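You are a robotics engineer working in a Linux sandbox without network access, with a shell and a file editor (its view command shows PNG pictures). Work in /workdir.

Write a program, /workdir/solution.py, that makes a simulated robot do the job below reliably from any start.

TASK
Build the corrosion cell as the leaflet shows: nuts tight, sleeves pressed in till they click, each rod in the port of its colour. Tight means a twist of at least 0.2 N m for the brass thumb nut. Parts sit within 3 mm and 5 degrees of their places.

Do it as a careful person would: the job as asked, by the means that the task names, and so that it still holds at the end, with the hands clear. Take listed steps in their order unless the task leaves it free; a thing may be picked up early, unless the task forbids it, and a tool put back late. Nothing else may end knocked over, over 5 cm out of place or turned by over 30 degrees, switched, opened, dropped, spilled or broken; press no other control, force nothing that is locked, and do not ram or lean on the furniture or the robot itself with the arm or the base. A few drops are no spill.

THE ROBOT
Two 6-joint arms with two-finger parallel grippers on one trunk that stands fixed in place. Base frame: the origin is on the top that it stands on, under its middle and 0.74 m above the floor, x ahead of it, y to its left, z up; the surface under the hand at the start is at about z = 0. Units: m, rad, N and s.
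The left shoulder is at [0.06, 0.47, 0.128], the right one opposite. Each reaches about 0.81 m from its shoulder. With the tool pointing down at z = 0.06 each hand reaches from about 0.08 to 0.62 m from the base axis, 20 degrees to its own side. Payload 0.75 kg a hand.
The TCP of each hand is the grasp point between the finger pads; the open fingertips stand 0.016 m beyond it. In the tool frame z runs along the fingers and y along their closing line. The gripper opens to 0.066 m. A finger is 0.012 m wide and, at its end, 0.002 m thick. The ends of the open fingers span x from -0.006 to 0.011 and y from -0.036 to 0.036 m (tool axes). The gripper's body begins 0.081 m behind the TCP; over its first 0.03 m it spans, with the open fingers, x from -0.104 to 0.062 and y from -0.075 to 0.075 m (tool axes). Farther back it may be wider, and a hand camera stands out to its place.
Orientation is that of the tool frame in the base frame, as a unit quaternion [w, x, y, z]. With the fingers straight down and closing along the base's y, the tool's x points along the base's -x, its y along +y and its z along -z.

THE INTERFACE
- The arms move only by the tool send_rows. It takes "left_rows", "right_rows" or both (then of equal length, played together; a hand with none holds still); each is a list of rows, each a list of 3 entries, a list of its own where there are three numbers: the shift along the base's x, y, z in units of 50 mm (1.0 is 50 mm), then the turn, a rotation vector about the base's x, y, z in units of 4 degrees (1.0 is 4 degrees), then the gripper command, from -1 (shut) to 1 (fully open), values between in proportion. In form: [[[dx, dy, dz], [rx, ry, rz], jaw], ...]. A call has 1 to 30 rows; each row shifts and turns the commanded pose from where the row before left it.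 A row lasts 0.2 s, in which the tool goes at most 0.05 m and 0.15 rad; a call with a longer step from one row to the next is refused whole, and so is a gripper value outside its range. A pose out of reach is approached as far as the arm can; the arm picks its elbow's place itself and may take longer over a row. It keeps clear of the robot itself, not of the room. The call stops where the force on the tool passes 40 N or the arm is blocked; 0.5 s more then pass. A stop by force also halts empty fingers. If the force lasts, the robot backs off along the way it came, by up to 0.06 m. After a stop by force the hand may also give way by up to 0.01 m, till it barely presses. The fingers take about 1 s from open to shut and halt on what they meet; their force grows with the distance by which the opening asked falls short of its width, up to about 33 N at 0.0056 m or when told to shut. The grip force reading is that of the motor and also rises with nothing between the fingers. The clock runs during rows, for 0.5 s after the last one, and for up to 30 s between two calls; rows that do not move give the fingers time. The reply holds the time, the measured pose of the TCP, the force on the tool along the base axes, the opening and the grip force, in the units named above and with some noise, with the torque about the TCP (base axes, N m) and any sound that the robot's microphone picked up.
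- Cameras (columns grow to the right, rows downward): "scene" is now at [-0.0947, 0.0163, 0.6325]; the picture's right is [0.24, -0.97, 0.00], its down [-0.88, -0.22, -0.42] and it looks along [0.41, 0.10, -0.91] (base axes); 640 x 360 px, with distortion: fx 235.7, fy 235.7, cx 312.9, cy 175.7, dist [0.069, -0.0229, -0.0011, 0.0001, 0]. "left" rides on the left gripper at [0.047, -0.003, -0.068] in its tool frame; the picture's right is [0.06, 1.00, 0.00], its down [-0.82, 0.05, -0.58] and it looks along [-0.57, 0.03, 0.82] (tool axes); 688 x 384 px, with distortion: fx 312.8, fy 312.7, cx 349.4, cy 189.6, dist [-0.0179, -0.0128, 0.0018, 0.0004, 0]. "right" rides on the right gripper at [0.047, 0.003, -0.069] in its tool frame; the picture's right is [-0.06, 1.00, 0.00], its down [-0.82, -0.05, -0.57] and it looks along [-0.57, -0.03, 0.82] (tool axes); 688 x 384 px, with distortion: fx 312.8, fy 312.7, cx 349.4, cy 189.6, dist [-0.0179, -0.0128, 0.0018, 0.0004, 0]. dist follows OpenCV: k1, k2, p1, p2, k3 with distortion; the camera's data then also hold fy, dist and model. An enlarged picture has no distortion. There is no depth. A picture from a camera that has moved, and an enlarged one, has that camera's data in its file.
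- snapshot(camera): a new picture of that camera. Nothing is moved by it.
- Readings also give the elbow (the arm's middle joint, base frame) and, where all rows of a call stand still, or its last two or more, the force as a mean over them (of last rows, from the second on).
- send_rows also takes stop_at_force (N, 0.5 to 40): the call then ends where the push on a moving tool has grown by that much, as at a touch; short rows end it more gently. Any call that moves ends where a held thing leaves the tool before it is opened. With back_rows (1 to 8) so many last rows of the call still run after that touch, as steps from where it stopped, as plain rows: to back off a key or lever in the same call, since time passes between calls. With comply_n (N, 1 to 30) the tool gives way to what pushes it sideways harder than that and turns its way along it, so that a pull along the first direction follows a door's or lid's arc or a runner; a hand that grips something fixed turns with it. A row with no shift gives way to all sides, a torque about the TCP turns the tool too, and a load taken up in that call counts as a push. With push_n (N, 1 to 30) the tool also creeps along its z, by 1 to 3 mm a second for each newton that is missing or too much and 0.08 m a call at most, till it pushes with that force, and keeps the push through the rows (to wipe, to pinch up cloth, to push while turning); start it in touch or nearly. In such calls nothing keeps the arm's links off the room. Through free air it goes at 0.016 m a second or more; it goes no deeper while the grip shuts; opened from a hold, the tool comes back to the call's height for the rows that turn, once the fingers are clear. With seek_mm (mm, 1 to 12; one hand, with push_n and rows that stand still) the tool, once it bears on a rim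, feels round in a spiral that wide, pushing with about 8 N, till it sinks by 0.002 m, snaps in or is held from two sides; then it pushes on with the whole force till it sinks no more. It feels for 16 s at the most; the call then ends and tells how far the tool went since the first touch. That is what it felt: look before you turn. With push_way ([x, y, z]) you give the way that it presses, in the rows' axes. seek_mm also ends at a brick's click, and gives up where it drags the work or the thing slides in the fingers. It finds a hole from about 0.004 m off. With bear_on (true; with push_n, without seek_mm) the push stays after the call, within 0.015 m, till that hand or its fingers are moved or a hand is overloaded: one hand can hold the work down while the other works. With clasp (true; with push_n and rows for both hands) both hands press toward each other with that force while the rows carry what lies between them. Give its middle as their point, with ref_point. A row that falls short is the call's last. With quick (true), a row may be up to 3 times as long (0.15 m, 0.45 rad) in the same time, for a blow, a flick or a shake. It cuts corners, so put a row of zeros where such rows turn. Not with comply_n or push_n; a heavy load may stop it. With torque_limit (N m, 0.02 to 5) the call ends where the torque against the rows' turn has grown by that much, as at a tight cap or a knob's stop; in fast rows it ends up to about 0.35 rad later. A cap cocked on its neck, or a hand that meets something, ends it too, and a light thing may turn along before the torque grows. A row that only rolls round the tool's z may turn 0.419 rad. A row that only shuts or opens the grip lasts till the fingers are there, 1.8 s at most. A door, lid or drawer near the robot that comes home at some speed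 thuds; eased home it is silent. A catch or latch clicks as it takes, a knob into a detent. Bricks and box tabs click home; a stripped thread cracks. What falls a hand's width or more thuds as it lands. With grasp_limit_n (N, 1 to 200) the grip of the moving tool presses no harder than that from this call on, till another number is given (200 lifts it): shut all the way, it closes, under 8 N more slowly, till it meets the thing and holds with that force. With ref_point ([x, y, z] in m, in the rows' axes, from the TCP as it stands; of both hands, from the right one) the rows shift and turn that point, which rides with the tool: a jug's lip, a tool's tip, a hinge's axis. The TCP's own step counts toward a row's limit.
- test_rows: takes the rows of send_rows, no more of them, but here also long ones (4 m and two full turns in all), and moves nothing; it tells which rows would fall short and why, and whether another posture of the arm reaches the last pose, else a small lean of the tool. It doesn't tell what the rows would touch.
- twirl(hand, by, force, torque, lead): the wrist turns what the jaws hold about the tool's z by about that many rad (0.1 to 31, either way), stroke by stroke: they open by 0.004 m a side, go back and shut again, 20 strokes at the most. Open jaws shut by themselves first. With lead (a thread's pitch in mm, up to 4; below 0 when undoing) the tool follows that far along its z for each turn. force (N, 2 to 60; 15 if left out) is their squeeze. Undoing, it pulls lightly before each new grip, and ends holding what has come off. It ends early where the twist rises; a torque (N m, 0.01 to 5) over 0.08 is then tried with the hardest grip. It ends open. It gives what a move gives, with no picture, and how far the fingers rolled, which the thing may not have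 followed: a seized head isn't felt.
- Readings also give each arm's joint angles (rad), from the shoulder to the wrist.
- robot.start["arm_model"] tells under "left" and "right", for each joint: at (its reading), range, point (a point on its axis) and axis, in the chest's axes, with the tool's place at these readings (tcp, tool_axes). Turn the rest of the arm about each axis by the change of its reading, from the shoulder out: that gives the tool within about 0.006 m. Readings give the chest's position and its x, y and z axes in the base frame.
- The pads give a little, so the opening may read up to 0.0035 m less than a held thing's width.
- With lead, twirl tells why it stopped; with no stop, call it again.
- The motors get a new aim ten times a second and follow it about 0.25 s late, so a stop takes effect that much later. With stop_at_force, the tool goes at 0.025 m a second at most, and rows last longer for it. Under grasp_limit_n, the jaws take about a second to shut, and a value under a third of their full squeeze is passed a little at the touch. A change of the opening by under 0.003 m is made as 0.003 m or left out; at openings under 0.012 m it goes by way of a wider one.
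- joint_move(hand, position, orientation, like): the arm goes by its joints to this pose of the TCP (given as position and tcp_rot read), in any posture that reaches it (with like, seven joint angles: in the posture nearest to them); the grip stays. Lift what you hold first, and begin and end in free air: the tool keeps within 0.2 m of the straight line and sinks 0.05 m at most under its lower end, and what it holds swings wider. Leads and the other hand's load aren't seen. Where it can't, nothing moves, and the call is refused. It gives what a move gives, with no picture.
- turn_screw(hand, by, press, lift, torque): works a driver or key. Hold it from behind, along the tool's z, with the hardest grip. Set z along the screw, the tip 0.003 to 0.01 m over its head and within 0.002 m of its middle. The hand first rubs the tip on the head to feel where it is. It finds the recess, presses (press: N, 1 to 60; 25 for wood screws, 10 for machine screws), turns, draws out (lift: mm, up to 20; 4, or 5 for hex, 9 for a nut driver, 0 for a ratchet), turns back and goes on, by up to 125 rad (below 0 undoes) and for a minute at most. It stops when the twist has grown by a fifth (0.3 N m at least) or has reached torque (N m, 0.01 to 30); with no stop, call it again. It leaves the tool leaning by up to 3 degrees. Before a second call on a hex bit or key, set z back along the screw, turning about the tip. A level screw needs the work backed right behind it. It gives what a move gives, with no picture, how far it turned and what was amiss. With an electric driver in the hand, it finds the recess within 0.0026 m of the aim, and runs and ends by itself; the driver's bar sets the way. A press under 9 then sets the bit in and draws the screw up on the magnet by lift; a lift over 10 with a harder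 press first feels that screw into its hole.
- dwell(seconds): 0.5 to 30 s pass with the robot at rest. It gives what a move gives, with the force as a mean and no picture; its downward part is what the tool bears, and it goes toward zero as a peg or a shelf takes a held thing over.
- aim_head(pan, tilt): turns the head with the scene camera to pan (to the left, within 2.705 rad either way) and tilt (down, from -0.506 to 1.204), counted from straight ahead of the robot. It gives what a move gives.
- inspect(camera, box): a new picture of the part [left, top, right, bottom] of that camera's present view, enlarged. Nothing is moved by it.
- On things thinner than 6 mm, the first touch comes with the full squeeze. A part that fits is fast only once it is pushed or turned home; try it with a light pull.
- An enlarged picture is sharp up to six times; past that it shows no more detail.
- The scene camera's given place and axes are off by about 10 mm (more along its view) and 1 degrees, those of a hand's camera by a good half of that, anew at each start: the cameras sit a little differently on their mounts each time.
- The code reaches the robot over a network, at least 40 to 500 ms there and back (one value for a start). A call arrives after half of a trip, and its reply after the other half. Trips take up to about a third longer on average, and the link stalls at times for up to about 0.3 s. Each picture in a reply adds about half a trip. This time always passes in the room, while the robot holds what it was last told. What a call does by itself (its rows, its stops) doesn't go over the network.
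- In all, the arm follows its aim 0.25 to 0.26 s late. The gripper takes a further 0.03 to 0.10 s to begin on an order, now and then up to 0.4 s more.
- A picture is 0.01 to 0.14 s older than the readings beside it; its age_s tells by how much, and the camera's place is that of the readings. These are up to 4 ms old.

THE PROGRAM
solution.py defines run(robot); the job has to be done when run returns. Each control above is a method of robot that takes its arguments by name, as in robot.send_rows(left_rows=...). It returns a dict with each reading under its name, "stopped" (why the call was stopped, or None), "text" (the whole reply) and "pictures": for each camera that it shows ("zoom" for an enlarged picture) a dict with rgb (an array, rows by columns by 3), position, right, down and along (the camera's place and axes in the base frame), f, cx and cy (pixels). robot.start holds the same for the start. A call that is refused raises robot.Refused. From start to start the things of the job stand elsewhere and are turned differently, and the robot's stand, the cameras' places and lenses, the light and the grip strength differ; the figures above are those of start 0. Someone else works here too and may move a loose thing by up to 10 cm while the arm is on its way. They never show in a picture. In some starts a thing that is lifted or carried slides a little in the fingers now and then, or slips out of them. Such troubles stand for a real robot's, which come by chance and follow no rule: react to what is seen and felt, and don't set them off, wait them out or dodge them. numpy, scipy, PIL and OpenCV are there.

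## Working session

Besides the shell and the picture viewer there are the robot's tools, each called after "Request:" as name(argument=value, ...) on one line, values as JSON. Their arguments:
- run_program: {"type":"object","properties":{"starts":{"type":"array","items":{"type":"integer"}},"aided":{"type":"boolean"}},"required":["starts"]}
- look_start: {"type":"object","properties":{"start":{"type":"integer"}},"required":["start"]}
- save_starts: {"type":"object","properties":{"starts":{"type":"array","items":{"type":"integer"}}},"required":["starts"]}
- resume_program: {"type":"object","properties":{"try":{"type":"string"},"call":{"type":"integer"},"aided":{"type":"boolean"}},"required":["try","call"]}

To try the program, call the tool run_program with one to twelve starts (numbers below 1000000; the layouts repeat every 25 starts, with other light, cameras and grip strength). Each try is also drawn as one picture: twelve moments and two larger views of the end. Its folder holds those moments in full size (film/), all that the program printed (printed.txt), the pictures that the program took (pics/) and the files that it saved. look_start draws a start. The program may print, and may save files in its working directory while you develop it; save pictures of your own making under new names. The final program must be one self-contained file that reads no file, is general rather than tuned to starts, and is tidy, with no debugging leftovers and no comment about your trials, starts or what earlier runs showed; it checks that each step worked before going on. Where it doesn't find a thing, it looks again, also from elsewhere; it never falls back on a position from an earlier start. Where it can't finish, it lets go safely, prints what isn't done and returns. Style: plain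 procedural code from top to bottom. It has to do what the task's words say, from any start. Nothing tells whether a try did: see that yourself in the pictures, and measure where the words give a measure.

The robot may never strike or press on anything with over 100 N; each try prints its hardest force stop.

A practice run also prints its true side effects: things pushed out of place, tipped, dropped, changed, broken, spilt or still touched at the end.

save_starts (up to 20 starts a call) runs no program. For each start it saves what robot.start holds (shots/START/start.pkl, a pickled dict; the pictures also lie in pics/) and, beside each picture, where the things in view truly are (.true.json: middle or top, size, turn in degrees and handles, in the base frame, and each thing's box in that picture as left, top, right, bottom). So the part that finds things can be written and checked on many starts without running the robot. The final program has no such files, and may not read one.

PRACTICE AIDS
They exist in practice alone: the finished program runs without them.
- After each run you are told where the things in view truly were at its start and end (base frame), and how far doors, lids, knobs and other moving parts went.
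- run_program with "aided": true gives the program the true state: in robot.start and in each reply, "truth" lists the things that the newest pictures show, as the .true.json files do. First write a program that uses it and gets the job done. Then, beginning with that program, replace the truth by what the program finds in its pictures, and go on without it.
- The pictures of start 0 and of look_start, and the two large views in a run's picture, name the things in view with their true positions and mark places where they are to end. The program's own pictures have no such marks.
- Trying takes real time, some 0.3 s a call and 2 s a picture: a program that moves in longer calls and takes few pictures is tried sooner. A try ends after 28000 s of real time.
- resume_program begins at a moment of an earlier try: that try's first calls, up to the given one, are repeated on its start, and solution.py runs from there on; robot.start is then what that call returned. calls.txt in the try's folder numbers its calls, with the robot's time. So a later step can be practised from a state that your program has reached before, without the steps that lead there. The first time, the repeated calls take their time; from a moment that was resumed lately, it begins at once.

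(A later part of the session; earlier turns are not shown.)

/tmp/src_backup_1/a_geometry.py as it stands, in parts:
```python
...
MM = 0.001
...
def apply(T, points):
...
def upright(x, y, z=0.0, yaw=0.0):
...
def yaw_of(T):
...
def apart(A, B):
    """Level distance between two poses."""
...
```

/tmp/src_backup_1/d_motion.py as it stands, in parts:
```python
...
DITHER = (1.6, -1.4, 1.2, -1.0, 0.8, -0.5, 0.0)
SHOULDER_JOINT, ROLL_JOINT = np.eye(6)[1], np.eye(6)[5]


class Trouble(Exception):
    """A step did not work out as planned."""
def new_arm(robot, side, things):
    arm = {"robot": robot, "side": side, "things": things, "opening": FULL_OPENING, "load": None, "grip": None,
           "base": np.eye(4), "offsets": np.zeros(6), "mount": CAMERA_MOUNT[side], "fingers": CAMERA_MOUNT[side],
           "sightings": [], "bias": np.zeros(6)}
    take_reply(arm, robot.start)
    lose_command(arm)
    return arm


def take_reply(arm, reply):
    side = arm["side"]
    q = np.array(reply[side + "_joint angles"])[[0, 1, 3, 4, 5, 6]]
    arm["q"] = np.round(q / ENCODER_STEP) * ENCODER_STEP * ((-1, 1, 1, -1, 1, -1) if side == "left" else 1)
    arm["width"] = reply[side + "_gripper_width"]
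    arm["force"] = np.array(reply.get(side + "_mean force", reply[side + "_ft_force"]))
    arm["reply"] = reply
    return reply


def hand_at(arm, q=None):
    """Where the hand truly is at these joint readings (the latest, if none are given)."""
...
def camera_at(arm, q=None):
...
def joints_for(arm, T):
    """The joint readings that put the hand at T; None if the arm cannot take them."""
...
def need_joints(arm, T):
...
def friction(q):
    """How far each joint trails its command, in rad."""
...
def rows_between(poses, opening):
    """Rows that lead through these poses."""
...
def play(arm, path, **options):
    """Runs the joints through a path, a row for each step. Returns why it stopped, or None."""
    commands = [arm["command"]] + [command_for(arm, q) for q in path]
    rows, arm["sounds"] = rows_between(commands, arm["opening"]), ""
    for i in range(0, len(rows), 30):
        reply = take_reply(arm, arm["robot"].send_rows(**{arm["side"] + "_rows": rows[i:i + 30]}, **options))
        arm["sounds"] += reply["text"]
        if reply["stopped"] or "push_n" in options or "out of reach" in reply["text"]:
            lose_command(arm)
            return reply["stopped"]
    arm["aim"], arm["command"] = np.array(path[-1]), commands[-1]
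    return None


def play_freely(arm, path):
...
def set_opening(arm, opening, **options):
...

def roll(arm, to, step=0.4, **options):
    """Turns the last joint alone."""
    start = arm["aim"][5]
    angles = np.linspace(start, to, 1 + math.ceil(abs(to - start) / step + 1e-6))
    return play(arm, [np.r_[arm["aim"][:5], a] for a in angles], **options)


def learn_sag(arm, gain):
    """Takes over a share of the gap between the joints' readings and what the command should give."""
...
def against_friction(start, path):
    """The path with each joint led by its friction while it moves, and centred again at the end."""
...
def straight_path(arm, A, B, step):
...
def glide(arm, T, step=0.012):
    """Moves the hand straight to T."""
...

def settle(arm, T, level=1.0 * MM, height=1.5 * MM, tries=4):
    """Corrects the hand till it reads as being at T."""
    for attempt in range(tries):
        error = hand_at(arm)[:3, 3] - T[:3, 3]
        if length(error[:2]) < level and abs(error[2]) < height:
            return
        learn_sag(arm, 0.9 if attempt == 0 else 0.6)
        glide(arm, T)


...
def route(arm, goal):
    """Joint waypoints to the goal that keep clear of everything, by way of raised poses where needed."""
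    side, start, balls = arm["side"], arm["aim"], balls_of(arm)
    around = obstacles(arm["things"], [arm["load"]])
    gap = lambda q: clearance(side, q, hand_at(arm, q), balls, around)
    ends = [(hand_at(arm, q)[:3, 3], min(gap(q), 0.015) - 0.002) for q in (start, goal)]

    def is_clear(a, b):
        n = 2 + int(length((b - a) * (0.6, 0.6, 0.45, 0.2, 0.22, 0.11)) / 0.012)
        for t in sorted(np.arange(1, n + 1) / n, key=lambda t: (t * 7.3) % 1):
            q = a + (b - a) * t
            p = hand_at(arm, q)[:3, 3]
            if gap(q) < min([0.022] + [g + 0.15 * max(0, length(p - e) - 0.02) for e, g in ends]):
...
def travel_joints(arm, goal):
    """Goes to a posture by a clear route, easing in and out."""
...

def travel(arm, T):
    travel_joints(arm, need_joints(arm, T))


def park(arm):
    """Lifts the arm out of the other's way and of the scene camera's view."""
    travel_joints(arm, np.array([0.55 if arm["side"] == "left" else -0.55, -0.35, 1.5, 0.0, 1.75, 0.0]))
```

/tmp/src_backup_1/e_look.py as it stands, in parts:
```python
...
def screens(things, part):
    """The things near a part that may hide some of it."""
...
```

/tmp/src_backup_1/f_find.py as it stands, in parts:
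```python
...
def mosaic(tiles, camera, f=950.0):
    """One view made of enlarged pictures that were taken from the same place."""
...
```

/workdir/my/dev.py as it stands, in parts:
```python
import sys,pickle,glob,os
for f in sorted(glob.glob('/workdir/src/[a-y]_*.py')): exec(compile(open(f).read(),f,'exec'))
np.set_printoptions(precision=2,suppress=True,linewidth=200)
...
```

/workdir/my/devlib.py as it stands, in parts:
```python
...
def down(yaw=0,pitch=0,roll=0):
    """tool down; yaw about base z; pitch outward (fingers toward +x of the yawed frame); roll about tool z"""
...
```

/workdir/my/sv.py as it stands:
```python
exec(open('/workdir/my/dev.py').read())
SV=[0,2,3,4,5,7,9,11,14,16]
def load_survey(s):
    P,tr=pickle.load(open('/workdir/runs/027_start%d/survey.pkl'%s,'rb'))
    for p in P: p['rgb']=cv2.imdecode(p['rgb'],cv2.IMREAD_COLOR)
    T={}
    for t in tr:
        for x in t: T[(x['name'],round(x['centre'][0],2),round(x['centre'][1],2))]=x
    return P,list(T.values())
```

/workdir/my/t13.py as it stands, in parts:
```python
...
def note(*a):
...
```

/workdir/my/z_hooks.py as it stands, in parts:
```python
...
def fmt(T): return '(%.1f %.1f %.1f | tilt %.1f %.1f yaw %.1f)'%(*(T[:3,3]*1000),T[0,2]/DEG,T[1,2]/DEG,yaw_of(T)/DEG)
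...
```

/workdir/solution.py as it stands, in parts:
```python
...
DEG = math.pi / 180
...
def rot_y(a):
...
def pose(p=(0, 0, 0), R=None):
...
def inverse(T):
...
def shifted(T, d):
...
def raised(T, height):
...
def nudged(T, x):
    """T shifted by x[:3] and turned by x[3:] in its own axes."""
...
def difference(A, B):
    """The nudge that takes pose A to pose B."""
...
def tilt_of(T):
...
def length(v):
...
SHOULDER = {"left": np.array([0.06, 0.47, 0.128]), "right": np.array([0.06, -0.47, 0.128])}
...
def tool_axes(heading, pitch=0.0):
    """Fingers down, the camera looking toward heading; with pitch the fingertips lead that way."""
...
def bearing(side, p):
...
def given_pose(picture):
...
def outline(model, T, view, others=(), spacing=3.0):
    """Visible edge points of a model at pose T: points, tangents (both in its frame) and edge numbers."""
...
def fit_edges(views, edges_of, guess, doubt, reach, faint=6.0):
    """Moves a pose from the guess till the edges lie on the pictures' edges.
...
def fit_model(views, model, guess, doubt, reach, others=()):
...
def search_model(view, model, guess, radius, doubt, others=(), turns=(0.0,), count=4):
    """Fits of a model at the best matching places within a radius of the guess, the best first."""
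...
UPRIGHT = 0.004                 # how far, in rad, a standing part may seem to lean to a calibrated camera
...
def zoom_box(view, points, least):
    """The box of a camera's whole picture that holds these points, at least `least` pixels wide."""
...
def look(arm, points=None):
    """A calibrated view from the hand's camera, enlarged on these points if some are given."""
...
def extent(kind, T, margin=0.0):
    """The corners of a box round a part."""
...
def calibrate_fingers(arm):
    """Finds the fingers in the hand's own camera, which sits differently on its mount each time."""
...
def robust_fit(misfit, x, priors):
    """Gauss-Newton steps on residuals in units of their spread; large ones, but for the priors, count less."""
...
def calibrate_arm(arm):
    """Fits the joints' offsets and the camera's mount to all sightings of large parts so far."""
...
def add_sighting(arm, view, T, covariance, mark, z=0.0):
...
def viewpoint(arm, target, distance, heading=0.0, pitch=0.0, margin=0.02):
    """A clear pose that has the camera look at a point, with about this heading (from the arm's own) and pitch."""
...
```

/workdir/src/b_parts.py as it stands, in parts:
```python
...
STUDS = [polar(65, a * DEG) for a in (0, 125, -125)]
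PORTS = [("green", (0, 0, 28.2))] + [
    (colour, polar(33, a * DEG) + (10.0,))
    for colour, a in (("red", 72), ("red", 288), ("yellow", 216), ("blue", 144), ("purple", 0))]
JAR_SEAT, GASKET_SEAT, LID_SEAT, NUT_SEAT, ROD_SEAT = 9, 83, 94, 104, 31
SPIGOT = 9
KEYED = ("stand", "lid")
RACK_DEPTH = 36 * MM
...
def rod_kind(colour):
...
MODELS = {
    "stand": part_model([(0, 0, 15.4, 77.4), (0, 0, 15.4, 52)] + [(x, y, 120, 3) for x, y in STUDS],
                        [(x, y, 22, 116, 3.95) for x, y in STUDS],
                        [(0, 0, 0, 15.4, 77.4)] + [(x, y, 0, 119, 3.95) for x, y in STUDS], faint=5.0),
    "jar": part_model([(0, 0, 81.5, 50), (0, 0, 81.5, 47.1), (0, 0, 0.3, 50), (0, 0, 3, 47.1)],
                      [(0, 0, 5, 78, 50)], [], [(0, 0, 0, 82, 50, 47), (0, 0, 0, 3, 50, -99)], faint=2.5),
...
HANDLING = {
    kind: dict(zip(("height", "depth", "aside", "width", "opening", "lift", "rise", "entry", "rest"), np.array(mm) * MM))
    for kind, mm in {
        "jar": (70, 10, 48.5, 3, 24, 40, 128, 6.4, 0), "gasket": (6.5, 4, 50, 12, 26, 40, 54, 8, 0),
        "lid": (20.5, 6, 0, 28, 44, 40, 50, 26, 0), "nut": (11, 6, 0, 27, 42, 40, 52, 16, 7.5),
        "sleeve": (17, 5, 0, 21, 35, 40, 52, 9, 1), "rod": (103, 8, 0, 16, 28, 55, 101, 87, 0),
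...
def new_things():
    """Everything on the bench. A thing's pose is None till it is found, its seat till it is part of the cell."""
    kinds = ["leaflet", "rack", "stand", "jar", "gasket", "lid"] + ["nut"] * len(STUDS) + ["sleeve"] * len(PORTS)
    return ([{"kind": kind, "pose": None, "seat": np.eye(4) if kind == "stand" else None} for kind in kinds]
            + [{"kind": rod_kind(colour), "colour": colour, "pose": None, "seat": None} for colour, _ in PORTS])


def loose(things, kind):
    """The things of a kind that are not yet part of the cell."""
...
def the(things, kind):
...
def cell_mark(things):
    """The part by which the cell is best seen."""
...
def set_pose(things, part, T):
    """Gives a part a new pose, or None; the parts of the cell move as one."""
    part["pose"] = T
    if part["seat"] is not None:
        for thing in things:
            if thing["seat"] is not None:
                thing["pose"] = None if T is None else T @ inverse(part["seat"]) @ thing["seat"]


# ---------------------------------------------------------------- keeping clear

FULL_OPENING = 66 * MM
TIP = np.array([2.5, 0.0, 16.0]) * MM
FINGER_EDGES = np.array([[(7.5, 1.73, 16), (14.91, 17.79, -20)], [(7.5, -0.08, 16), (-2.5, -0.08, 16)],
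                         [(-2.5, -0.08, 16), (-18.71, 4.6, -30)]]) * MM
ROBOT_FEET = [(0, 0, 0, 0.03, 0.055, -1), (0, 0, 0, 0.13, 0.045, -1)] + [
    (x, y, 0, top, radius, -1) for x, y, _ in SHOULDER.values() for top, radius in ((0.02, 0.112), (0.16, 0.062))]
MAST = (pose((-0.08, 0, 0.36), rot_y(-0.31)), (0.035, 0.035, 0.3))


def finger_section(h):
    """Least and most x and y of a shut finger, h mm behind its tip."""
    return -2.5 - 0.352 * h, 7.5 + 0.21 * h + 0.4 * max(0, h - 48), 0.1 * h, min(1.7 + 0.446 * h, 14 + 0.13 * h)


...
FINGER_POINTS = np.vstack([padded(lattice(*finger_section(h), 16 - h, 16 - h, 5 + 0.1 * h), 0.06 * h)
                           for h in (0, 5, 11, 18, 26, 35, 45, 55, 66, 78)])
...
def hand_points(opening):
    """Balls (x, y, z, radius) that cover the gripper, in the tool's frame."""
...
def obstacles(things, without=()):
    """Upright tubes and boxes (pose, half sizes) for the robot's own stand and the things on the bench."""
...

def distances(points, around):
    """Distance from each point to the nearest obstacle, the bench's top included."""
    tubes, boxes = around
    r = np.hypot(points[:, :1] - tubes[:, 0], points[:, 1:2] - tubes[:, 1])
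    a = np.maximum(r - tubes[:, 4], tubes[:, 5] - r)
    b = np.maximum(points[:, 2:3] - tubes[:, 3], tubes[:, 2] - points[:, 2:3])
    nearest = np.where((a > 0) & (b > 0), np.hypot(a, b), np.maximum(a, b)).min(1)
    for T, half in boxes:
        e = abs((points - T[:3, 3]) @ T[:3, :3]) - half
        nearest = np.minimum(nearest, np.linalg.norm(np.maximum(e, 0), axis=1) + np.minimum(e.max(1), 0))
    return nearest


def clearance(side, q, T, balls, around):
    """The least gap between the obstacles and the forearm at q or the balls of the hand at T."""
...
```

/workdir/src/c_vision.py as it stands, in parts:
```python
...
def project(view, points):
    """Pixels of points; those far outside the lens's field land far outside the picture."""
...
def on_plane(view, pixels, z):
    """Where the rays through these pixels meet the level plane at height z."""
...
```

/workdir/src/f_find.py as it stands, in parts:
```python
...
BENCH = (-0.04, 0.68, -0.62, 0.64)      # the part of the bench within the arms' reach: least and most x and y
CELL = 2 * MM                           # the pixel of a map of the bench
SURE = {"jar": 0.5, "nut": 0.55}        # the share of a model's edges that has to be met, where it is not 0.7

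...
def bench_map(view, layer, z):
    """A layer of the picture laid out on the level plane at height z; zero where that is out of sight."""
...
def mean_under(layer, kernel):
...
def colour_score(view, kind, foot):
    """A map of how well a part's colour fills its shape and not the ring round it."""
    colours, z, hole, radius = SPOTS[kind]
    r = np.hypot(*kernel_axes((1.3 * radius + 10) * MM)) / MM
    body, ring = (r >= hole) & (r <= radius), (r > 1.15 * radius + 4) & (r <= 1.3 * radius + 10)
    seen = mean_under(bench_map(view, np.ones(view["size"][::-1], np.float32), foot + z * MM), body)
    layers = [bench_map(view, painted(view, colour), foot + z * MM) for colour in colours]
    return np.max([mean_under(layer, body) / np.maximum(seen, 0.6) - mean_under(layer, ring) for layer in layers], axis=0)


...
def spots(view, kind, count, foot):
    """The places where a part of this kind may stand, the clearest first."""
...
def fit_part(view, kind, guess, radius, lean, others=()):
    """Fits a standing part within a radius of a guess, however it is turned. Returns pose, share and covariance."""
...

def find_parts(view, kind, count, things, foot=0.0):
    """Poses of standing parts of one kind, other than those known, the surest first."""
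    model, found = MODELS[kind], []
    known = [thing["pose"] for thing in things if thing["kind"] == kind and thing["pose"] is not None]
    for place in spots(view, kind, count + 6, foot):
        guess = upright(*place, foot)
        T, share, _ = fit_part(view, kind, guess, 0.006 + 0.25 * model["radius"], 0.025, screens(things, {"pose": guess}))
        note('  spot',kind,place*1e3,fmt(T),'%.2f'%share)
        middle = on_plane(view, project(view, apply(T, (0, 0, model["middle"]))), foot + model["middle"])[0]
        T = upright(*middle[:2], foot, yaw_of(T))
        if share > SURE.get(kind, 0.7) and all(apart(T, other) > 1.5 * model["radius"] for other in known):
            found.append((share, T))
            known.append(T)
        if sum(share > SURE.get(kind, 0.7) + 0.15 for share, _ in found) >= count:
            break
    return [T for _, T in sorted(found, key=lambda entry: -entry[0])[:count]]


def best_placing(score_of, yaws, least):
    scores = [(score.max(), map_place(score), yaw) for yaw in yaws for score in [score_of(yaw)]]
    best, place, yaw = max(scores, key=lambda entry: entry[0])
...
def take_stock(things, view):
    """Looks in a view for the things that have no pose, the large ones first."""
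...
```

```bash
cd /workdir && python3 - <<'E'
s=open('/workdir/src/f_find.py').read()
old=s[s.index("def find_parts("):s.index("def best_placing")]
new='''def find_parts(view, kind, count, things, foot=0.0):
    """Poses of up to so many parts of one kind that stand where nothing is known to be."""
    model, found = MODELS[kind], []
    taken = [(t["pose"], MODELS[t["kind"]]["radius"]) for t in things if t["kind"] in MODELS and t["pose"] is not None]
    for place in spots(view, kind, count + (14 if model["radius"] < 0.02 else 3), foot):
        guess = upright(*place, foot)
        T, share, _ = fit_part(view, kind, guess, 0.006 + 0.25 * model["radius"], 0.025, screens(things, {"pose": guess}))
        note('  spot',kind,place*1e3,fmt(T),'%.2f'%share)
        middle = on_plane(view, project(view, apply(T, (0, 0, model["middle"]))), foot + model["middle"])[0]
        T = upright(*middle[:2], foot, yaw_of(T))
        if share > SURE.get(kind, 0.7) and all(apart(T, P) > 0.75 * (model["radius"] + radius) for P, radius in taken):
            found.append(T)
            taken.append((T, model["radius"]))
        if len(found) == count:
            break
    return found


'''
s=s.replace(old,new)
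s=s.replace('''    return np.max([mean_under(layer, body) / np.maximum(seen, 0.6) - mean_under(layer, ring) for layer in layers], axis=0)
''','''    return np.max([mean_under(layer, body) / np.maximum(mean_under(seen, body), 0.6)
                   - mean_under(layer, ring) / np.maximum(mean_under(seen, ring), 0.3) for layer in layers], axis=0)
''').replace('''    seen = mean_under(bench_map(view, np.ones(view["size"][::-1], np.float32), foot + z * MM), body)
''','''    seen = bench_map(view, np.ones(view["size"][::-1], np.float32), foot + z * MM)
''')
open('/workdir/src/f_find.py','w').write(s)
E
python3 my/t13.py -v > /tmp/t13.txt; grep -E "spot jar|^[0-9]" /tmp/t13.txt | cut -c1-120;  grep spot /tmp/t13.txt | awk '{print $2,$NF}' | sort | awk '{a[$1]=a[$1]" "$2} END{for(k in a) print k,a[k]}'
```

```text
  spot jar [114. 136.] (133.4 146.3 -9.6 | tilt -0.09 0.99 yaw 0.00) 0.65
0 16.3s rybgrp missing []
  spot jar [116. -40.] (131.6 -42.1 -4.6 | tilt -0.64 -0.06 yaw -0.00) 0.69
2 19.0s rybgrp missing ['sleeve']
  spot jar [178. 170.] (185.4 174.7 0.1 | tilt 0.02 -0.06 yaw -0.00) 0.62
3 20.6s rybgrp missing []
  spot jar [168. 184.] (176.1 188.5 -1.5 | tilt -0.14 -0.93 yaw -0.00) 0.68
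4 15.8s rybgrp missing []
  spot jar [368. 380.] (376.3 386.8 -2.3 | tilt -0.21 -0.87 yaw -0.00) 0.68
5 15.6s rybgrp missing []
  spot jar [204. 134.] (215.8 139.1 -4.1 | tilt -1.79 0.23 yaw 0.00) 0.63
7 17.8s rybgrp missing []
  spot jar [196. 172.] (203.9 176.3 0.5 | tilt -0.24 0.10 yaw -0.00) 0.59
9 18.5s rybgrp missing []
  spot jar [170. 200.] (178.5 208.2 -4.6 | tilt -0.58 -1.37 yaw 0.00) 0.65
11 17.0s rybgrp missing []
  spot jar [294. 110.] (305.4 112.9 -4.9 | tilt -0.70 -0.30 yaw -0.00) 0.65
14 15.8s rybgrp missing []
  spot jar [458. 276.] (462.2 280.2 3.0 | tilt -2.19 -0.42 yaw -0.00) 0.64
16 16.1s rybgrp missing []
jar  0.59 0.62 0.63 0.64 0.65 0.65 0.65 0.68 0.68 0.69
stand  0.92 0.92 0.93 0.93 0.94 0.94 0.95 0.96 0.97 0.98
nut  0.12 0.12 0.60 0.66 0.71 0.73 0.74 0.74 0.75 0.75 0.76 0.79 0.79 0.81 0.81 0.81 0.82 0.82 0.83 0.83 0.85 0.85 0.86 0.86 0.87 0.87 0.88 0.88 0.89 0.89 0.93 0.94
lid  1.00 1.00 1.00 1.00 1.00 1.00 1.00 1.00 1.00 1.00
gasket  0.99 1.00 1.00 1.00 1.00 1.00 1.00 1.00 1.00 1.00
sleeve  0.11 0.13 0.14 0.17 0.17 0.18 0.21 0.22 0.23 0.23 0.29 0.33 0.37 0.38 0.40 0.41 0.44 0.49 0.51 0.52 0.53 0.57 0.58 0.58 0.58 0.90 0.91 0.92 0.92 0.93 0.94 0.94 0.94 0.94 0.94 0.95 0.95 0.95 0.95 0.95 0.95 0.96 0.96 0.96 0.96 0.96 0.96 0.96 0.96 0.96 0.96 0.96 0.96 0.96 0.96 0.96 0.96 0.96 0.96 0.96 0.96 0.96 0.97 0.97 0.97 0.97 0.97 0.97 0.97 0.97 0.97 0.97 0.97 0.97 0.97 0.97 0.97 0.97 0.97 0.97 0.98 0.99 0.99 0.99
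```

```bash
cd /workdir && python3 - <<'E'
s=open('/workdir/src/f_find.py').read()
s=s.replace('SURE = {"jar": 0.5, "nut": 0.55} ','SURE = {"jar": 0.45, "nut": 0.5}')
open('/workdir/src/f_find.py','w').write(s)

s=open('/workdir/src/b_parts.py').read()
s=s.replace('''    """Everything on the bench. A thing's pose is None till it is found, its seat till it is part of the cell."""
    kinds = ["leaflet", "rack", "stand", "jar", "gasket", "lid"] + ["nut"] * len(STUDS) + ["sleeve"] * len(PORTS)
    return ([{"kind": kind, "pose": None, "seat": np.eye(4) if kind == "stand" else None} for kind in kinds]
            + [{"kind": rod_kind(colour), "colour": colour, "pose": None, "seat": None} for colour, _ in PORTS])
''','''    """Everything on the bench. A thing's pose is None till it is found, its seat till it is part of the cell."""
    kinds = ["leaflet", "rack", "stand", "jar", "gasket", "lid"] + ["nut"] * len(STUDS) + ["sleeve"] * len(PORTS)
    things = [{"kind": kind, "name": kind} for kind in kinds]
    things += [{"kind": rod_kind(colour), "name": colour + " rod", "colour": colour} for colour, _ in PORTS]
    return [dict(thing, pose=None, doubt=0.035, seat=np.eye(4) if thing["kind"] == "stand" else None, fast=False)
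            for thing in things]
''')
old=s[s.index("    for thing in things:\n        T = thing[\"pose\"]\n        if any("):s.index("def distances")]
new='''    for thing in things:
        T, pad = thing["pose"], thing["doubt"]
        if any(thing is other for other in without) or T is None:
            continue
        if thing["kind"] == "leaflet":
            boxes.append((T @ pose((0.088, 0, 0.125), rot_y(0.548)), np.add((0.012, 0.22, 0.158), pad)))
            boxes.append((T @ pose((0.14, 0, 0.04)), np.add((0.08, 0.21, 0.05), pad)))
        elif thing["kind"] == "rack":
            boxes.append((T @ pose((0, 0, 0.02)), (0.021 + pad, 0.139 + pad, 0.023)))
        else:
            for x, y, z0, z1, outer, inner in MODELS[thing["kind"]]["tubes"]:
                low, high = apply(T, [(x, y, z0), (x, y, z1)])
                if tilt_of(T) < 0.3:
                    tubes.append((*(low[:2] + high[:2]) / 2, low[2], high[2] + pad / 3, outer + pad, inner - pad))
                else:
                    boxes.append((pose((low + high) / 2, T[:3, :3]), (outer, outer, (z1 - z0) / 2)))
    return np.array(tubes), boxes


'''
s=s.replace(old,new)
open('/workdir/src/b_parts.py','w').write(s)

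s=open('/workdir/src/d_motion.py').read()
s=s.replace('''"sightings": [], "bias": np.zeros(6)}''','''"sightings": [], "bias": np.zeros(6), "heard": "", "parked": False}''')
s=s.replace('''    arm["force"] = np.array(reply.get(side + "_mean force", reply[side + "_ft_force"]))
''','''    arm["force"] = np.array(reply[side + "_ft_force"])
    arm["heard"] += " ".join(line for line in reply["text"].splitlines() if "heard" in line)
''')
s=s.replace('''    rows, arm["sounds"] = rows_between(commands, arm["opening"]), ""
''','''    rows, arm["parked"] = rows_between(commands, arm["opening"]), False
''').replace('''        arm["sounds"] += reply["text"]
''','')
s=s.replace('''def roll(arm, to,''','''def shut(arm, force=200):
    set_opening(arm, 0.0, grasp_limit_n=force)


def roll(arm, to,''')
s=s.replace('''def settle(arm, T,''','''def lift(arm, height):
    """Raises the hand from where it stands: straight while the arm reaches, and the rest at the shoulder."""
    T = hand_at(arm)
    straight = next(h for h in np.linspace(height, 0, 9) if h == 0 or joints_for(arm, raised(T, h)) is not None)
    if straight > 0:
        glide(arm, raised(T, straight), 0.01)
    if straight < height:
        play_freely(arm, [arm["aim"] - SHOULDER_JOINT * (height - straight) * t for t in (0.7, 1.4, 2.1)])


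def settle(arm, T,''')
s=s.replace('''    around = obstacles(arm["things"], [arm["load"]])
    gap = lambda q''','''    tubes, boxes = obstacles(arm["things"], [arm["load"]])
    around = np.vstack([tubes, (0, 0, -1, SMALL_PARTS, 9, -1)]), boxes
    gap = lambda q''')
s=s.replace('''SHOULDER_JOINT, ROLL_JOINT = np.eye(6)[1], np.eye(6)[5]
''','''SHOULDER_JOINT = np.eye(6)[1]
SMALL_PARTS = 0.018         # a route keeps above this height, for parts that have not been seen
''')
s=s.replace('''def travel(arm, T):
    travel_joints(arm, need_joints(arm, T))
''','''def travel(arm, T):
    park(arm["other"])
    travel_joints(arm, need_joints(arm, T))
''')
s=s.replace('''    travel_joints(arm, np.array([0.55 if arm["side"] == "left" else -0.55, -0.35, 1.5, 0.0, 1.75, 0.0]))
''','''    if not arm["parked"]:
        travel_joints(arm, np.array([0.55 if arm["side"] == "left" else -0.55, -0.35, 1.5, 0.0, 1.75, 0.0]))
        arm["parked"] = True
''')
open('/workdir/src/d_motion.py','w').write(s)
E
cat > src/g_handle.py <<'E'
# ---------------------------------------------------------------- measuring a part

def measure(arm, part, radius, view=None):
    """Finds a standing part within a radius of where it is thought to be. Returns its pose, or None."""
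    kind = part["kind"]
    view = view or look(arm, extent(kind, part["pose"], radius))
    if arm["load"] is not None:
        arm["load"]["pose"] = hand_at(arm) @ arm["grip"]
    lean = 0.02 if "rod" in kind else 0.01 if kind == "lid" else UPRIGHT
    others = screens(arm["things"], part) + ([([(0, 0, 0, RACK_DEPTH, 0.02)], part["pose"])] if "rod" in kind else [])
    doubt = [0.003, 0.003, 0.0015, lean, lean, 0.05 if kind in KEYED else 0]
    T, share, _ = search_model(view, MODELS[kind], part["pose"], radius, doubt, others)[0]
    note('measure',part['name'],dbg(view,kind,(kind,T),others=others,T=T,guess=part['pose']),fmt(T),'%.2f'%share,'was',fmt(part['pose']),tru(kind,T))
    if share < 0.45:
        return None
    return T if "rod" in kind else upright(*T[:3, 3], yaw_of(T))


def locate(arm, part, radius, view=None):
    """Measures a part anew; one that is not there counts as lost."""
    set_pose(arm["things"], part, measure(arm, part, radius, view))
    if part["pose"] is None:
        raise Trouble("the %s is not where it was" % part["name"])


def see_load(arm):
    """Measures how the held part sits in the fingers."""
    kind = arm["load"]["kind"]
    view = look(arm, extent(kind, hand_at(arm) @ arm["grip"], 0.008))
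    hand, model = hand_at(arm), MODELS[kind]
    pinch = hand @ pose((0, 0, 0.008))
    part = inverse(pinch) @ hand @ arm["grip"]

    def edges_of(T, view):
        points, tangents, _ = outline(model, T @ part, view)
        return apply(part, points), tangents @ part[:3, :3].T

    doubt = [0.002, 0.001, 0.002, 0.02, 0.05, 0.03 if model["radius"] > 0.02 else 0]
    fits = [fit_edges([view], edges_of, nudged(pinch, np.array(x)), doubt, 0.003, model["faint"])
            for x in [(0,) * 6, (0, 0, 0.003, 0, 0, 0), (0, 0, 0, 0, 0.04, 0), (0, 0, 0, 0, -0.04, 0)]]
    T, share, _ = max(fits, key=lambda fit: fit[1])
    note('load',kind,dbg(view,'load_'+kind,(kind,T@part),T=T@part,hand=hand,grip=arm['grip'],width=arm['width']),'%.2f'%share,difference(pinch,T)*[1e3,1e3,1e3,57.3,57.3,57.3],fmt(T@part),tru(kind,T@part))
    if share > 0.4:
        arm["grip"] = inverse(hand) @ T @ part


# ---------------------------------------------------------------- choosing grips

HOVER = 0.045       # how far from a part the hand stops to look at it
LOOSE = 0.009       # how far the fingers open to let go
HEADINGS = np.arange(24) * 15 * DEG


def grasp_pose(kind, T, heading, pitch, way=1):
    """The hand's pose on a part at T; for a ring, way tells which side of it is pinched."""
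    grip, R = HANDLING[kind], tool_axes(heading, pitch)
    pinch = apply(T, (0, 0, grip["height"])) + way * grip["aside"] * R[:, 1]
    return pose(pinch - R @ (0 if kind == "nut" else 2 * MM, 0, TIP[2] - grip["depth"]), R)


def backed_off(T, distance):
    return shifted(T, -distance * T[:3, 2])


def pose_cost(arm, poses, opening, around):
    """How awkward or tight it is to move the hand between these poses; infinite if it cannot be done."""
    postures = [joints_for(arm, T) for T in poses]
    if any(q is None for q in postures) or np.ptp(postures, axis=0).max() > 1.2:
        return math.inf
    balls = hand_points(opening)
    gap = min(clearance(arm["side"], q, T, balls, around) for q, T in zip(postures, poses))
    return math.inf if gap < 1.5 * MM else max(map(strain, postures)) + 0.008 / min(gap, 0.03)


def pick_cost(arm, kind, T, around):
    grip = HANDLING[kind]
    return pose_cost(arm, [T, backed_off(T, HOVER), raised(T, grip["lift"])], grip["opening"], around)


def place_cost(arm, kind, T, around):
    grip = HANDLING[kind]
    return pose_cost(arm, [T, raised(T, grip["rise"])], grip["width"] + LOOSE, around)


def plan_grasp(arms, part, seat):
    """The best arm, and heading, pitch and way, to take a part such that it can then be put on its seat."""
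    kind, turn = part["kind"], yaw_of(seat) - yaw_of(part["pose"])
    around, liked = obstacles(arms[0]["things"], [part]), 15 * DEG if "rod" in kind else 0.0
    best = (math.inf, None, None)
    for pitch in sorted(np.arange(-2, 10) * 5 * DEG, key=lambda pitch: abs(pitch - liked - 0.01)):
        extra = (4 if pitch < liked else 2) * abs(pitch - liked)
        for arm in arms if extra + 0.6 < best[0] else ():
            for way in (1, -1) if HANDLING[kind]["aside"] else (1,):
                places = np.array([place_cost(arm, kind, grasp_pose(kind, seat, h + turn, pitch, way), around)
                                   for h in HEADINGS])
                for heading, place in zip(HEADINGS, places if kind in KEYED else [places.min()] * len(places)):
                    if extra + place < best[0]:
                        T = grasp_pose(kind, part["pose"], heading, pitch, way)
                        cost = extra + place + pick_cost(arm, kind, T, around)
                        best = (cost, arm, (heading, pitch, way)) if cost < best[0] else best
    return best


def turned_to_suit(arm, seat):
    """The seat, turned about its axis as suits the arm best unless the held part is keyed."""
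    part, around = arm["load"], obstacles(arm["things"], [arm["load"]])
    turns = [upright(0, 0, 0, turn) for turn in np.arange(1 if part["kind"] in KEYED else 48) * 7.5 * DEG]
    costs = [place_cost(arm, part["kind"], seat @ turn @ inverse(arm["grip"]), around) for turn in turns]
    if min(costs) == math.inf:
        raise Trouble("the %s cannot be put in its place as it is held" % part["name"])
    return turns[int(np.argmin(costs))]


# ---------------------------------------------------------------- taking hold

def close_in(arm, T):
    """Brings the hand from its hover onto a pose."""
    glide(arm, backed_off(T, 0.025))
    glide(arm, T, 0.008)
    settle(arm, T, 1.2 * MM, 1.2 * MM)
    note('closed in',fmt(inverse(T)@hand_at(arm)))
    if length((hand_at(arm) - T)[:3, 3]) > 0.004:
        raise Trouble("the %s hand does not get to its place" % arm["side"])


def grips(arm, kind):
    return -0.0045 < arm["width"] - HANDLING[kind]["width"] < 0.003 and arm["width"] > 0.0018


def pick(arm, part, how):
    kind, grip = part["kind"], HANDLING[part["kind"]]
    arm["opening"] = grip["opening"]
    travel(arm, backed_off(grasp_pose(kind, part["pose"], *how), HOVER))
    locate(arm, part, 0.012)
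    close_in(arm, grasp_pose(kind, part["pose"], *how))
    locate(arm, part, 0.003)
    shut(arm)
    note('closed',arm['width'],arm['reply'][arm['side']+'_grip_force'])
    if not grips(arm, kind):
        raise Trouble("the %s was missed" % part["name"])
    arm["load"], arm["grip"], part["home"] = part, inverse(hand_at(arm)) @ part["pose"], part["pose"]
    lift(arm, grip["lift"])
    learn_sag(arm, 1.0)
    if not grips(arm, kind):
        raise Trouble("the %s slipped out" % part["name"])
    see_load(arm)


# ---------------------------------------------------------------- putting down

def foot_at(arm, q=None):
    """The place of the held part's foot, or of the empty hand."""
    return (hand_at(arm, q) @ (np.eye(4) if arm["load"] is None else arm["grip"]))[:3, 3]


def dipped(arm, q, depth):
    """The posture q lowered at the shoulder alone, which moves things at its own height straight down."""
    return q + SHOULDER_JOINT * depth / length((foot_at(arm, q) - SHOULDER[arm["side"]])[:2])


def dip(arm, depth, step=0.003):
    """Lowers the hand at the shoulder alone."""
    start, n = arm["aim"].copy(), math.ceil(depth / step)
    start[1] = arm["q"][1]
    path = [dipped(arm, start, depth * t) for t in np.arange(n + 1) / n]
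    play_freely(arm, [q + SHOULDER_JOINT * friction(start) for q in path + path[-1:]] + path[-1:])


def come_down(arm, goal):
    """Shakes the joints to the middle of their friction just above a posture, and lowers the shoulder onto it."""
    band, above = friction(goal) + 0.0015, dipped(arm, goal, -0.004)
    play_freely(arm, [above + band * (a, -abs(a) - 0.5, a, a, a, a) for a in DITHER[2:]]
                + [goal + SHOULDER_JOINT * band] * 2 + [goal])


def line_up(arm, mouth):
    """Brings the held part to rest a little above the mouth of its seat, such that the shoulder can lower it in."""
    for attempt in range(8):
        come_down(arm, dipped(arm, need_joints(arm, mouth @ inverse(arm["grip"])), -0.005))
        if attempt == 0:
            see_load(arm)
        else:
            look(arm)
        height = foot_at(arm)[2] - mouth[2, 3]
        miss = (foot_at(arm, dipped(arm, arm["q"], height)) - mouth[:3, 3])[:2]
        note('line_up',miss*1e3,'%.1f'%(height*1e3),(arm['q']-arm['aim'])*1e3)
        if length(miss) < (0.45 + 0.08 * attempt) * MM and height > 0.5 * MM:
            return
        learn_sag(arm, 0.8 if attempt == 0 else 0.4)


def sink(arm, T):
    """Lowers the hand straight toward T, against whatever it meets."""
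    play_freely(arm, against_friction(arm["aim"], straight_path(arm, hand_at(arm, arm["aim"]), T, 0.005)))
    note('sink',(hand_at(arm)[:3,3]-T[:3,3])*1e3,arm['force'],arm['width'])


def lower(arm, seat, entry, rest):
    """Lowers the held part into a seat that it enters at one height and comes to rest in at another."""
    height = lambda: foot_at(arm)[2] - seat[2, 3]
    mouth, first = raised(seat, entry), min(entry - rest, 0.01)
    for _ in range(3):
        glide(arm, raised(mouth, 0.01) @ inverse(arm["grip"]))
        line_up(arm, mouth)
        dip(arm, height() - entry + first + 0.001)
        note('dipped to %.1f of %.1f'%(height()*1e3,entry*1e3),(foot_at(arm)-seat[:3,3])*1e3,arm['force'])
        if height() > entry - 0.6 * first:
            dip(arm, 0.007)
            note('dipped more to %.1f'%(height()*1e3),(foot_at(arm)-seat[:3,3])*1e3,arm['force'])
        if height() < entry - 0.55 * first:
            break
    else:
        raise Trouble("the %s does not enter its seat" % arm["load"]["name"])
    for beyond in (0.002, 0.006, 0.011):
        if height() > rest + 1.2 * MM:
            sink(arm, raised(seat, rest - beyond) @ inverse(arm["grip"]))
    note('lowered to %.1f'%(height()*1e3),(foot_at(arm)-seat[:3,3])*1e3)
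    if height() > rest + 3.5 * MM:
        raise Trouble("the %s sticks above its seat" % arm["load"]["name"])


def let_go(arm):
    part = arm["load"]
    part["pose"] = hand_at(arm) @ arm["grip"]
    glide(arm, hand_at(arm))
    set_opening(arm, HANDLING[part["kind"]]["width"] + LOOSE)
    arm["load"] = None
    lift(arm, 0.05)


def set_down(arm, place):
    """Stands the held part on the bench, or a rod in its slot of the rack."""
    part = arm["load"]
    place = upright(*place[:3, 3], yaw_of(place))
    travel(arm, raised(place, HANDLING[part["kind"]]["lift"]) @ inverse(arm["grip"]))
    lower(arm, place, RACK_DEPTH if "rod" in part["kind"] else 0.005, 0.0)
    let_go(arm)
    part["pose"] = place


def back_off(arm):
    """Frees a hand after trouble: it puts back what it still holds, and rises."""
    part = arm["load"]
    if part is not None and not grips(arm, part["kind"]):
        part["pose"] = arm["load"] = None
    if arm["load"] is not None:
        lift(arm, HANDLING[part["kind"]]["rise"] if foot_at(arm)[2] < 0.13 else 0.02)
        see_load(arm)
        set_down(arm, part["home"])
    elif not arm["parked"]:
        set_opening(arm, min(FULL_OPENING, max(arm["opening"], arm["width"] + LOOSE)))
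        lift(arm, 0.05)
E
cat > src/h_survey.py <<'E'
# ---------------------------------------------------------------- looking round

# Heading and pitch of the views from which an arm is calibrated.
CALIBRATION_VIEWS = [(0, 0), (1.7, 0.1), (0, 0.4), (-1.7, -0.15), (-2.6, -0.3)]


def reach_of(arm, T):
    return length((T[:3, 3] - SHOULDER[arm["side"]])[:2])


def scene_view(job):
    """The whole bench as the scene camera sees it, with the arms out of the way."""
    robot = job["robot"]
    for arm in job["arms"]:
        park(arm)
    picture = robot.snapshot(camera="scene")["pictures"]["scene"]
    whole = make_view(picture, nudged(given_pose(picture), job["eye"]))
    xs, ys = np.linspace(*BENCH[:2], 4), np.linspace(*BENCH[2:], 4)
    boxes = [zoom_box(whole, [(x, y, 0) for x in xs[i:i + 2] for y in ys[j:j + 2]], 107) for i, j in np.ndindex(3, 3)]
    view = mosaic([robot.inspect(camera="scene", box=box)["pictures"]["zoom"] for box in boxes], whole["camera"])
    note('scene view',dbg(view,'scene'))
    return view


def lookouts(things):
    """Points of the bench to search by hand: those behind the rack and the cell first."""
    rack, stand = the(things, "rack")["pose"], the(things, "stand")["pose"]
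    points = [] if rack is None else [apply(rack, (0.09, y, 0)) for y in (0.06, -0.12)]
    points += [] if stand is None else [stand[:3, 3] * (1, 1, 0) + d for d in ((0.11, 0, 0), (0.05, -0.12, 0))]
    return points + [np.array([x, y, 0]) for y in (-0.45, -0.18, 0.15, 0.42) for x in (0.18, 0.36, 0.54)]


def find(job, wanted):
    """Looks for those of the wanted things that are lost: with the scene camera, then from place to place by hand."""
    things = job["things"]
    lost = lambda: [thing["name"] for thing in wanted if thing["pose"] is None]
    if lost():
        take_stock(things, scene_view(job))
    for point in lookouts(things):
        if not lost():
            return
        note('searching',lost(),point)
        arm = min(job["arms"], key=lambda arm: reach_of(arm, pose(point)))
        try:
            place = viewpoint(arm, point, 0.3, margin=0.04)
        except Trouble:
            continue
        arm["opening"] = FULL_OPENING
        travel(arm, place)
        view = look(arm)
        note('search view',dbg(view,'search'))
        take_stock(things, view)
    if lost():
        raise Trouble("not to be found: " + ", ".join(lost()))


def sight(arm, part, heading, pitch):
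    """Looks at a large part from one more side, and calibrates the arm by all that it has seen."""
    kind, model = part["kind"], MODELS[part["kind"]]
    middle = apply(part["pose"], (0, 0, 0.6 * model["middle"]))
    travel(arm, viewpoint(arm, middle, 0.24 if kind == "lid" else 0.29, heading, pitch, 0.025))
    if not arm["sightings"] and not calibrate_fingers(arm):
        raise Trouble("the %s camera does not see its fingers" % arm["side"])
    T, share, _ = fit_part(look(arm), kind, part["pose"], 0.07, 0.04)
    if share > 0.4:
        view = look(arm, extent(kind, T, 0.008))
        T, share, covariance = fit_model([view], model, T, [0.01, 0.01, 0.008, 0.05, 0.05, 0.08], 0.003)
        note('sight',arm['side'],dbg(view,'cal_'+kind,(kind,T),T=T),fmt(T),'%.2f'%share,'was',fmt(part['pose']),tru(kind,T))
    if share < 0.6:
        set_pose(arm["things"], part, None)
        raise Trouble("the %s is not where it was" % kind)
    set_pose(arm["things"], part, add_sighting(arm, view, T, covariance, kind))


def calibrate(job, arm):
    """Calibrates an arm on the nearer of stand and lid. The second arm takes over the first one's frame."""
    things = job["things"]
    stand, lid = the(things, "stand"), the(things, "lid")
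    find(job, [thing for thing in things if thing["kind"] not in ("nut", "sleeve")])
    near = min(stand, lid, key=lambda part: reach_of(arm, part["pose"]) + 0.1 * (part is lid))
    known = stand["pose"] if arm["other"]["sightings"] else None
    arm["sightings"] = []
    for part, views in ((near, CALIBRATION_VIEWS), (stand, CALIBRATION_VIEWS[:2] if near is lid else [])):
        for heading, pitch in views:
            sight(arm, part, heading, pitch)
    if known is not None:
        arm["base"] = known @ inverse(stand["pose"]) @ arm["base"]
    places = calibrate_arm(arm)
    misses = [length((camera_at(arm, s["q"]) @ s["seen"] - places[s["mark"]])[:3, 3]) for s in arm["sightings"]]
    note('calibrated',arm['side'],np.array(misses)*1e3,'offsets',arm['offsets']*1e3,'base',fmt(arm['base']))
    if max(misses) > 0.003 or apart(arm["base"], np.eye(4)) > 0.03:
        for other in job["arms"]:
            other["sightings"], other["base"] = [], np.eye(4)
        raise Trouble("the %s arm's views do not agree" % arm["side"])
    for kind, T in places.items():
        set_pose(things, the(things, kind), T)


def calibrate_scene_camera(job):
    """Sets the scene camera right by the stand and the lid, and finds everything else again."""
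    things, view = job["things"], scene_view(job)
    points, pixels = [], []
    for kind in KEYED:
        T, share, _ = fit_part(view, kind, the(things, kind)["pose"], 0.06, 0.04)
        if share < 0.6:
            set_pose(things, the(things, kind), None)
            raise Trouble("the %s is not where it was" % kind)
        edge = outline(MODELS[kind], T, view)[0][::20]
        points.append(apply(the(things, kind)["pose"], edge))
        pixels.append(project(view, apply(T, edge)))

    def misfit(x):
        error = project(dict(view, camera=nudged(view["camera"], x)), np.vstack(points)) - np.vstack(pixels)
        return np.r_[x / 0.015, error.ravel() / 1.5]

    job["eye"] = robust_fit(misfit, robust_fit(misfit, np.zeros(6), 6), 6)
    note('eye',job['eye']*1e3,'misfit %.2f'%(1.5*abs(misfit(job['eye'])[6:]).max()))
    for thing in things:
        thing["doubt"], thing["pose"] = 0.0, thing["pose"] if thing["kind"] in KEYED else None
    take_stock(things, dict(view, camera=nudged(view["camera"], job["eye"])))
    note('stock',*['\n   %s %s %s'%(t['name'],t['pose'] is not None and fmt(t['pose']),t['pose'] is not None and tru(t['kind'],t['pose'])) for t in things])


def calibrate_all(job):
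    """Calibrates both arms and the scene camera."""
    job["eye"] = np.zeros(6)
    for arm in job["arms"]:
        arm["sightings"], arm["base"] = [], np.eye(4)
    for arm in job["arms"]:
        calibrate(job, arm)
    calibrate_scene_camera(job)
E
cat > src/i_steps.py <<'E'
# ---------------------------------------------------------------- putting a part in its place

def look_at_cell(arm, heading=0.0):
    """Views the cell from above and measures where it stands."""
    mark = cell_mark(arm["things"])
    travel(arm, viewpoint(arm, apply(the(arm["things"], "stand")["pose"], (0, 0, 0.08)), 0.24, heading))
    locate(arm, mark, 0.012)


def check_seated(arm, part, seat):
    """Looks whether a part that was let go sits on its seat, and if so makes it part of the cell."""
    things, kind = arm["things"], part["kind"]
    stand, pinch = the(things, "stand"), (0, 0, HANDLING[kind]["height"])
    for heading in (None, 0.0, 1.6)[1 if MODELS[kind]["radius"] > 0.02 else 0:]:
        part["pose"] = stand["pose"] @ seat
        if heading is not None:
            travel(arm, viewpoint(arm, apply(part["pose"], pinch), 0.2, heading))
        if kind != "lid":
            locate(arm, cell_mark(things), 0.008)
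        part["pose"] = stand["pose"] @ seat
        T = measure(arm, part, 0.008)
        if T is not None:
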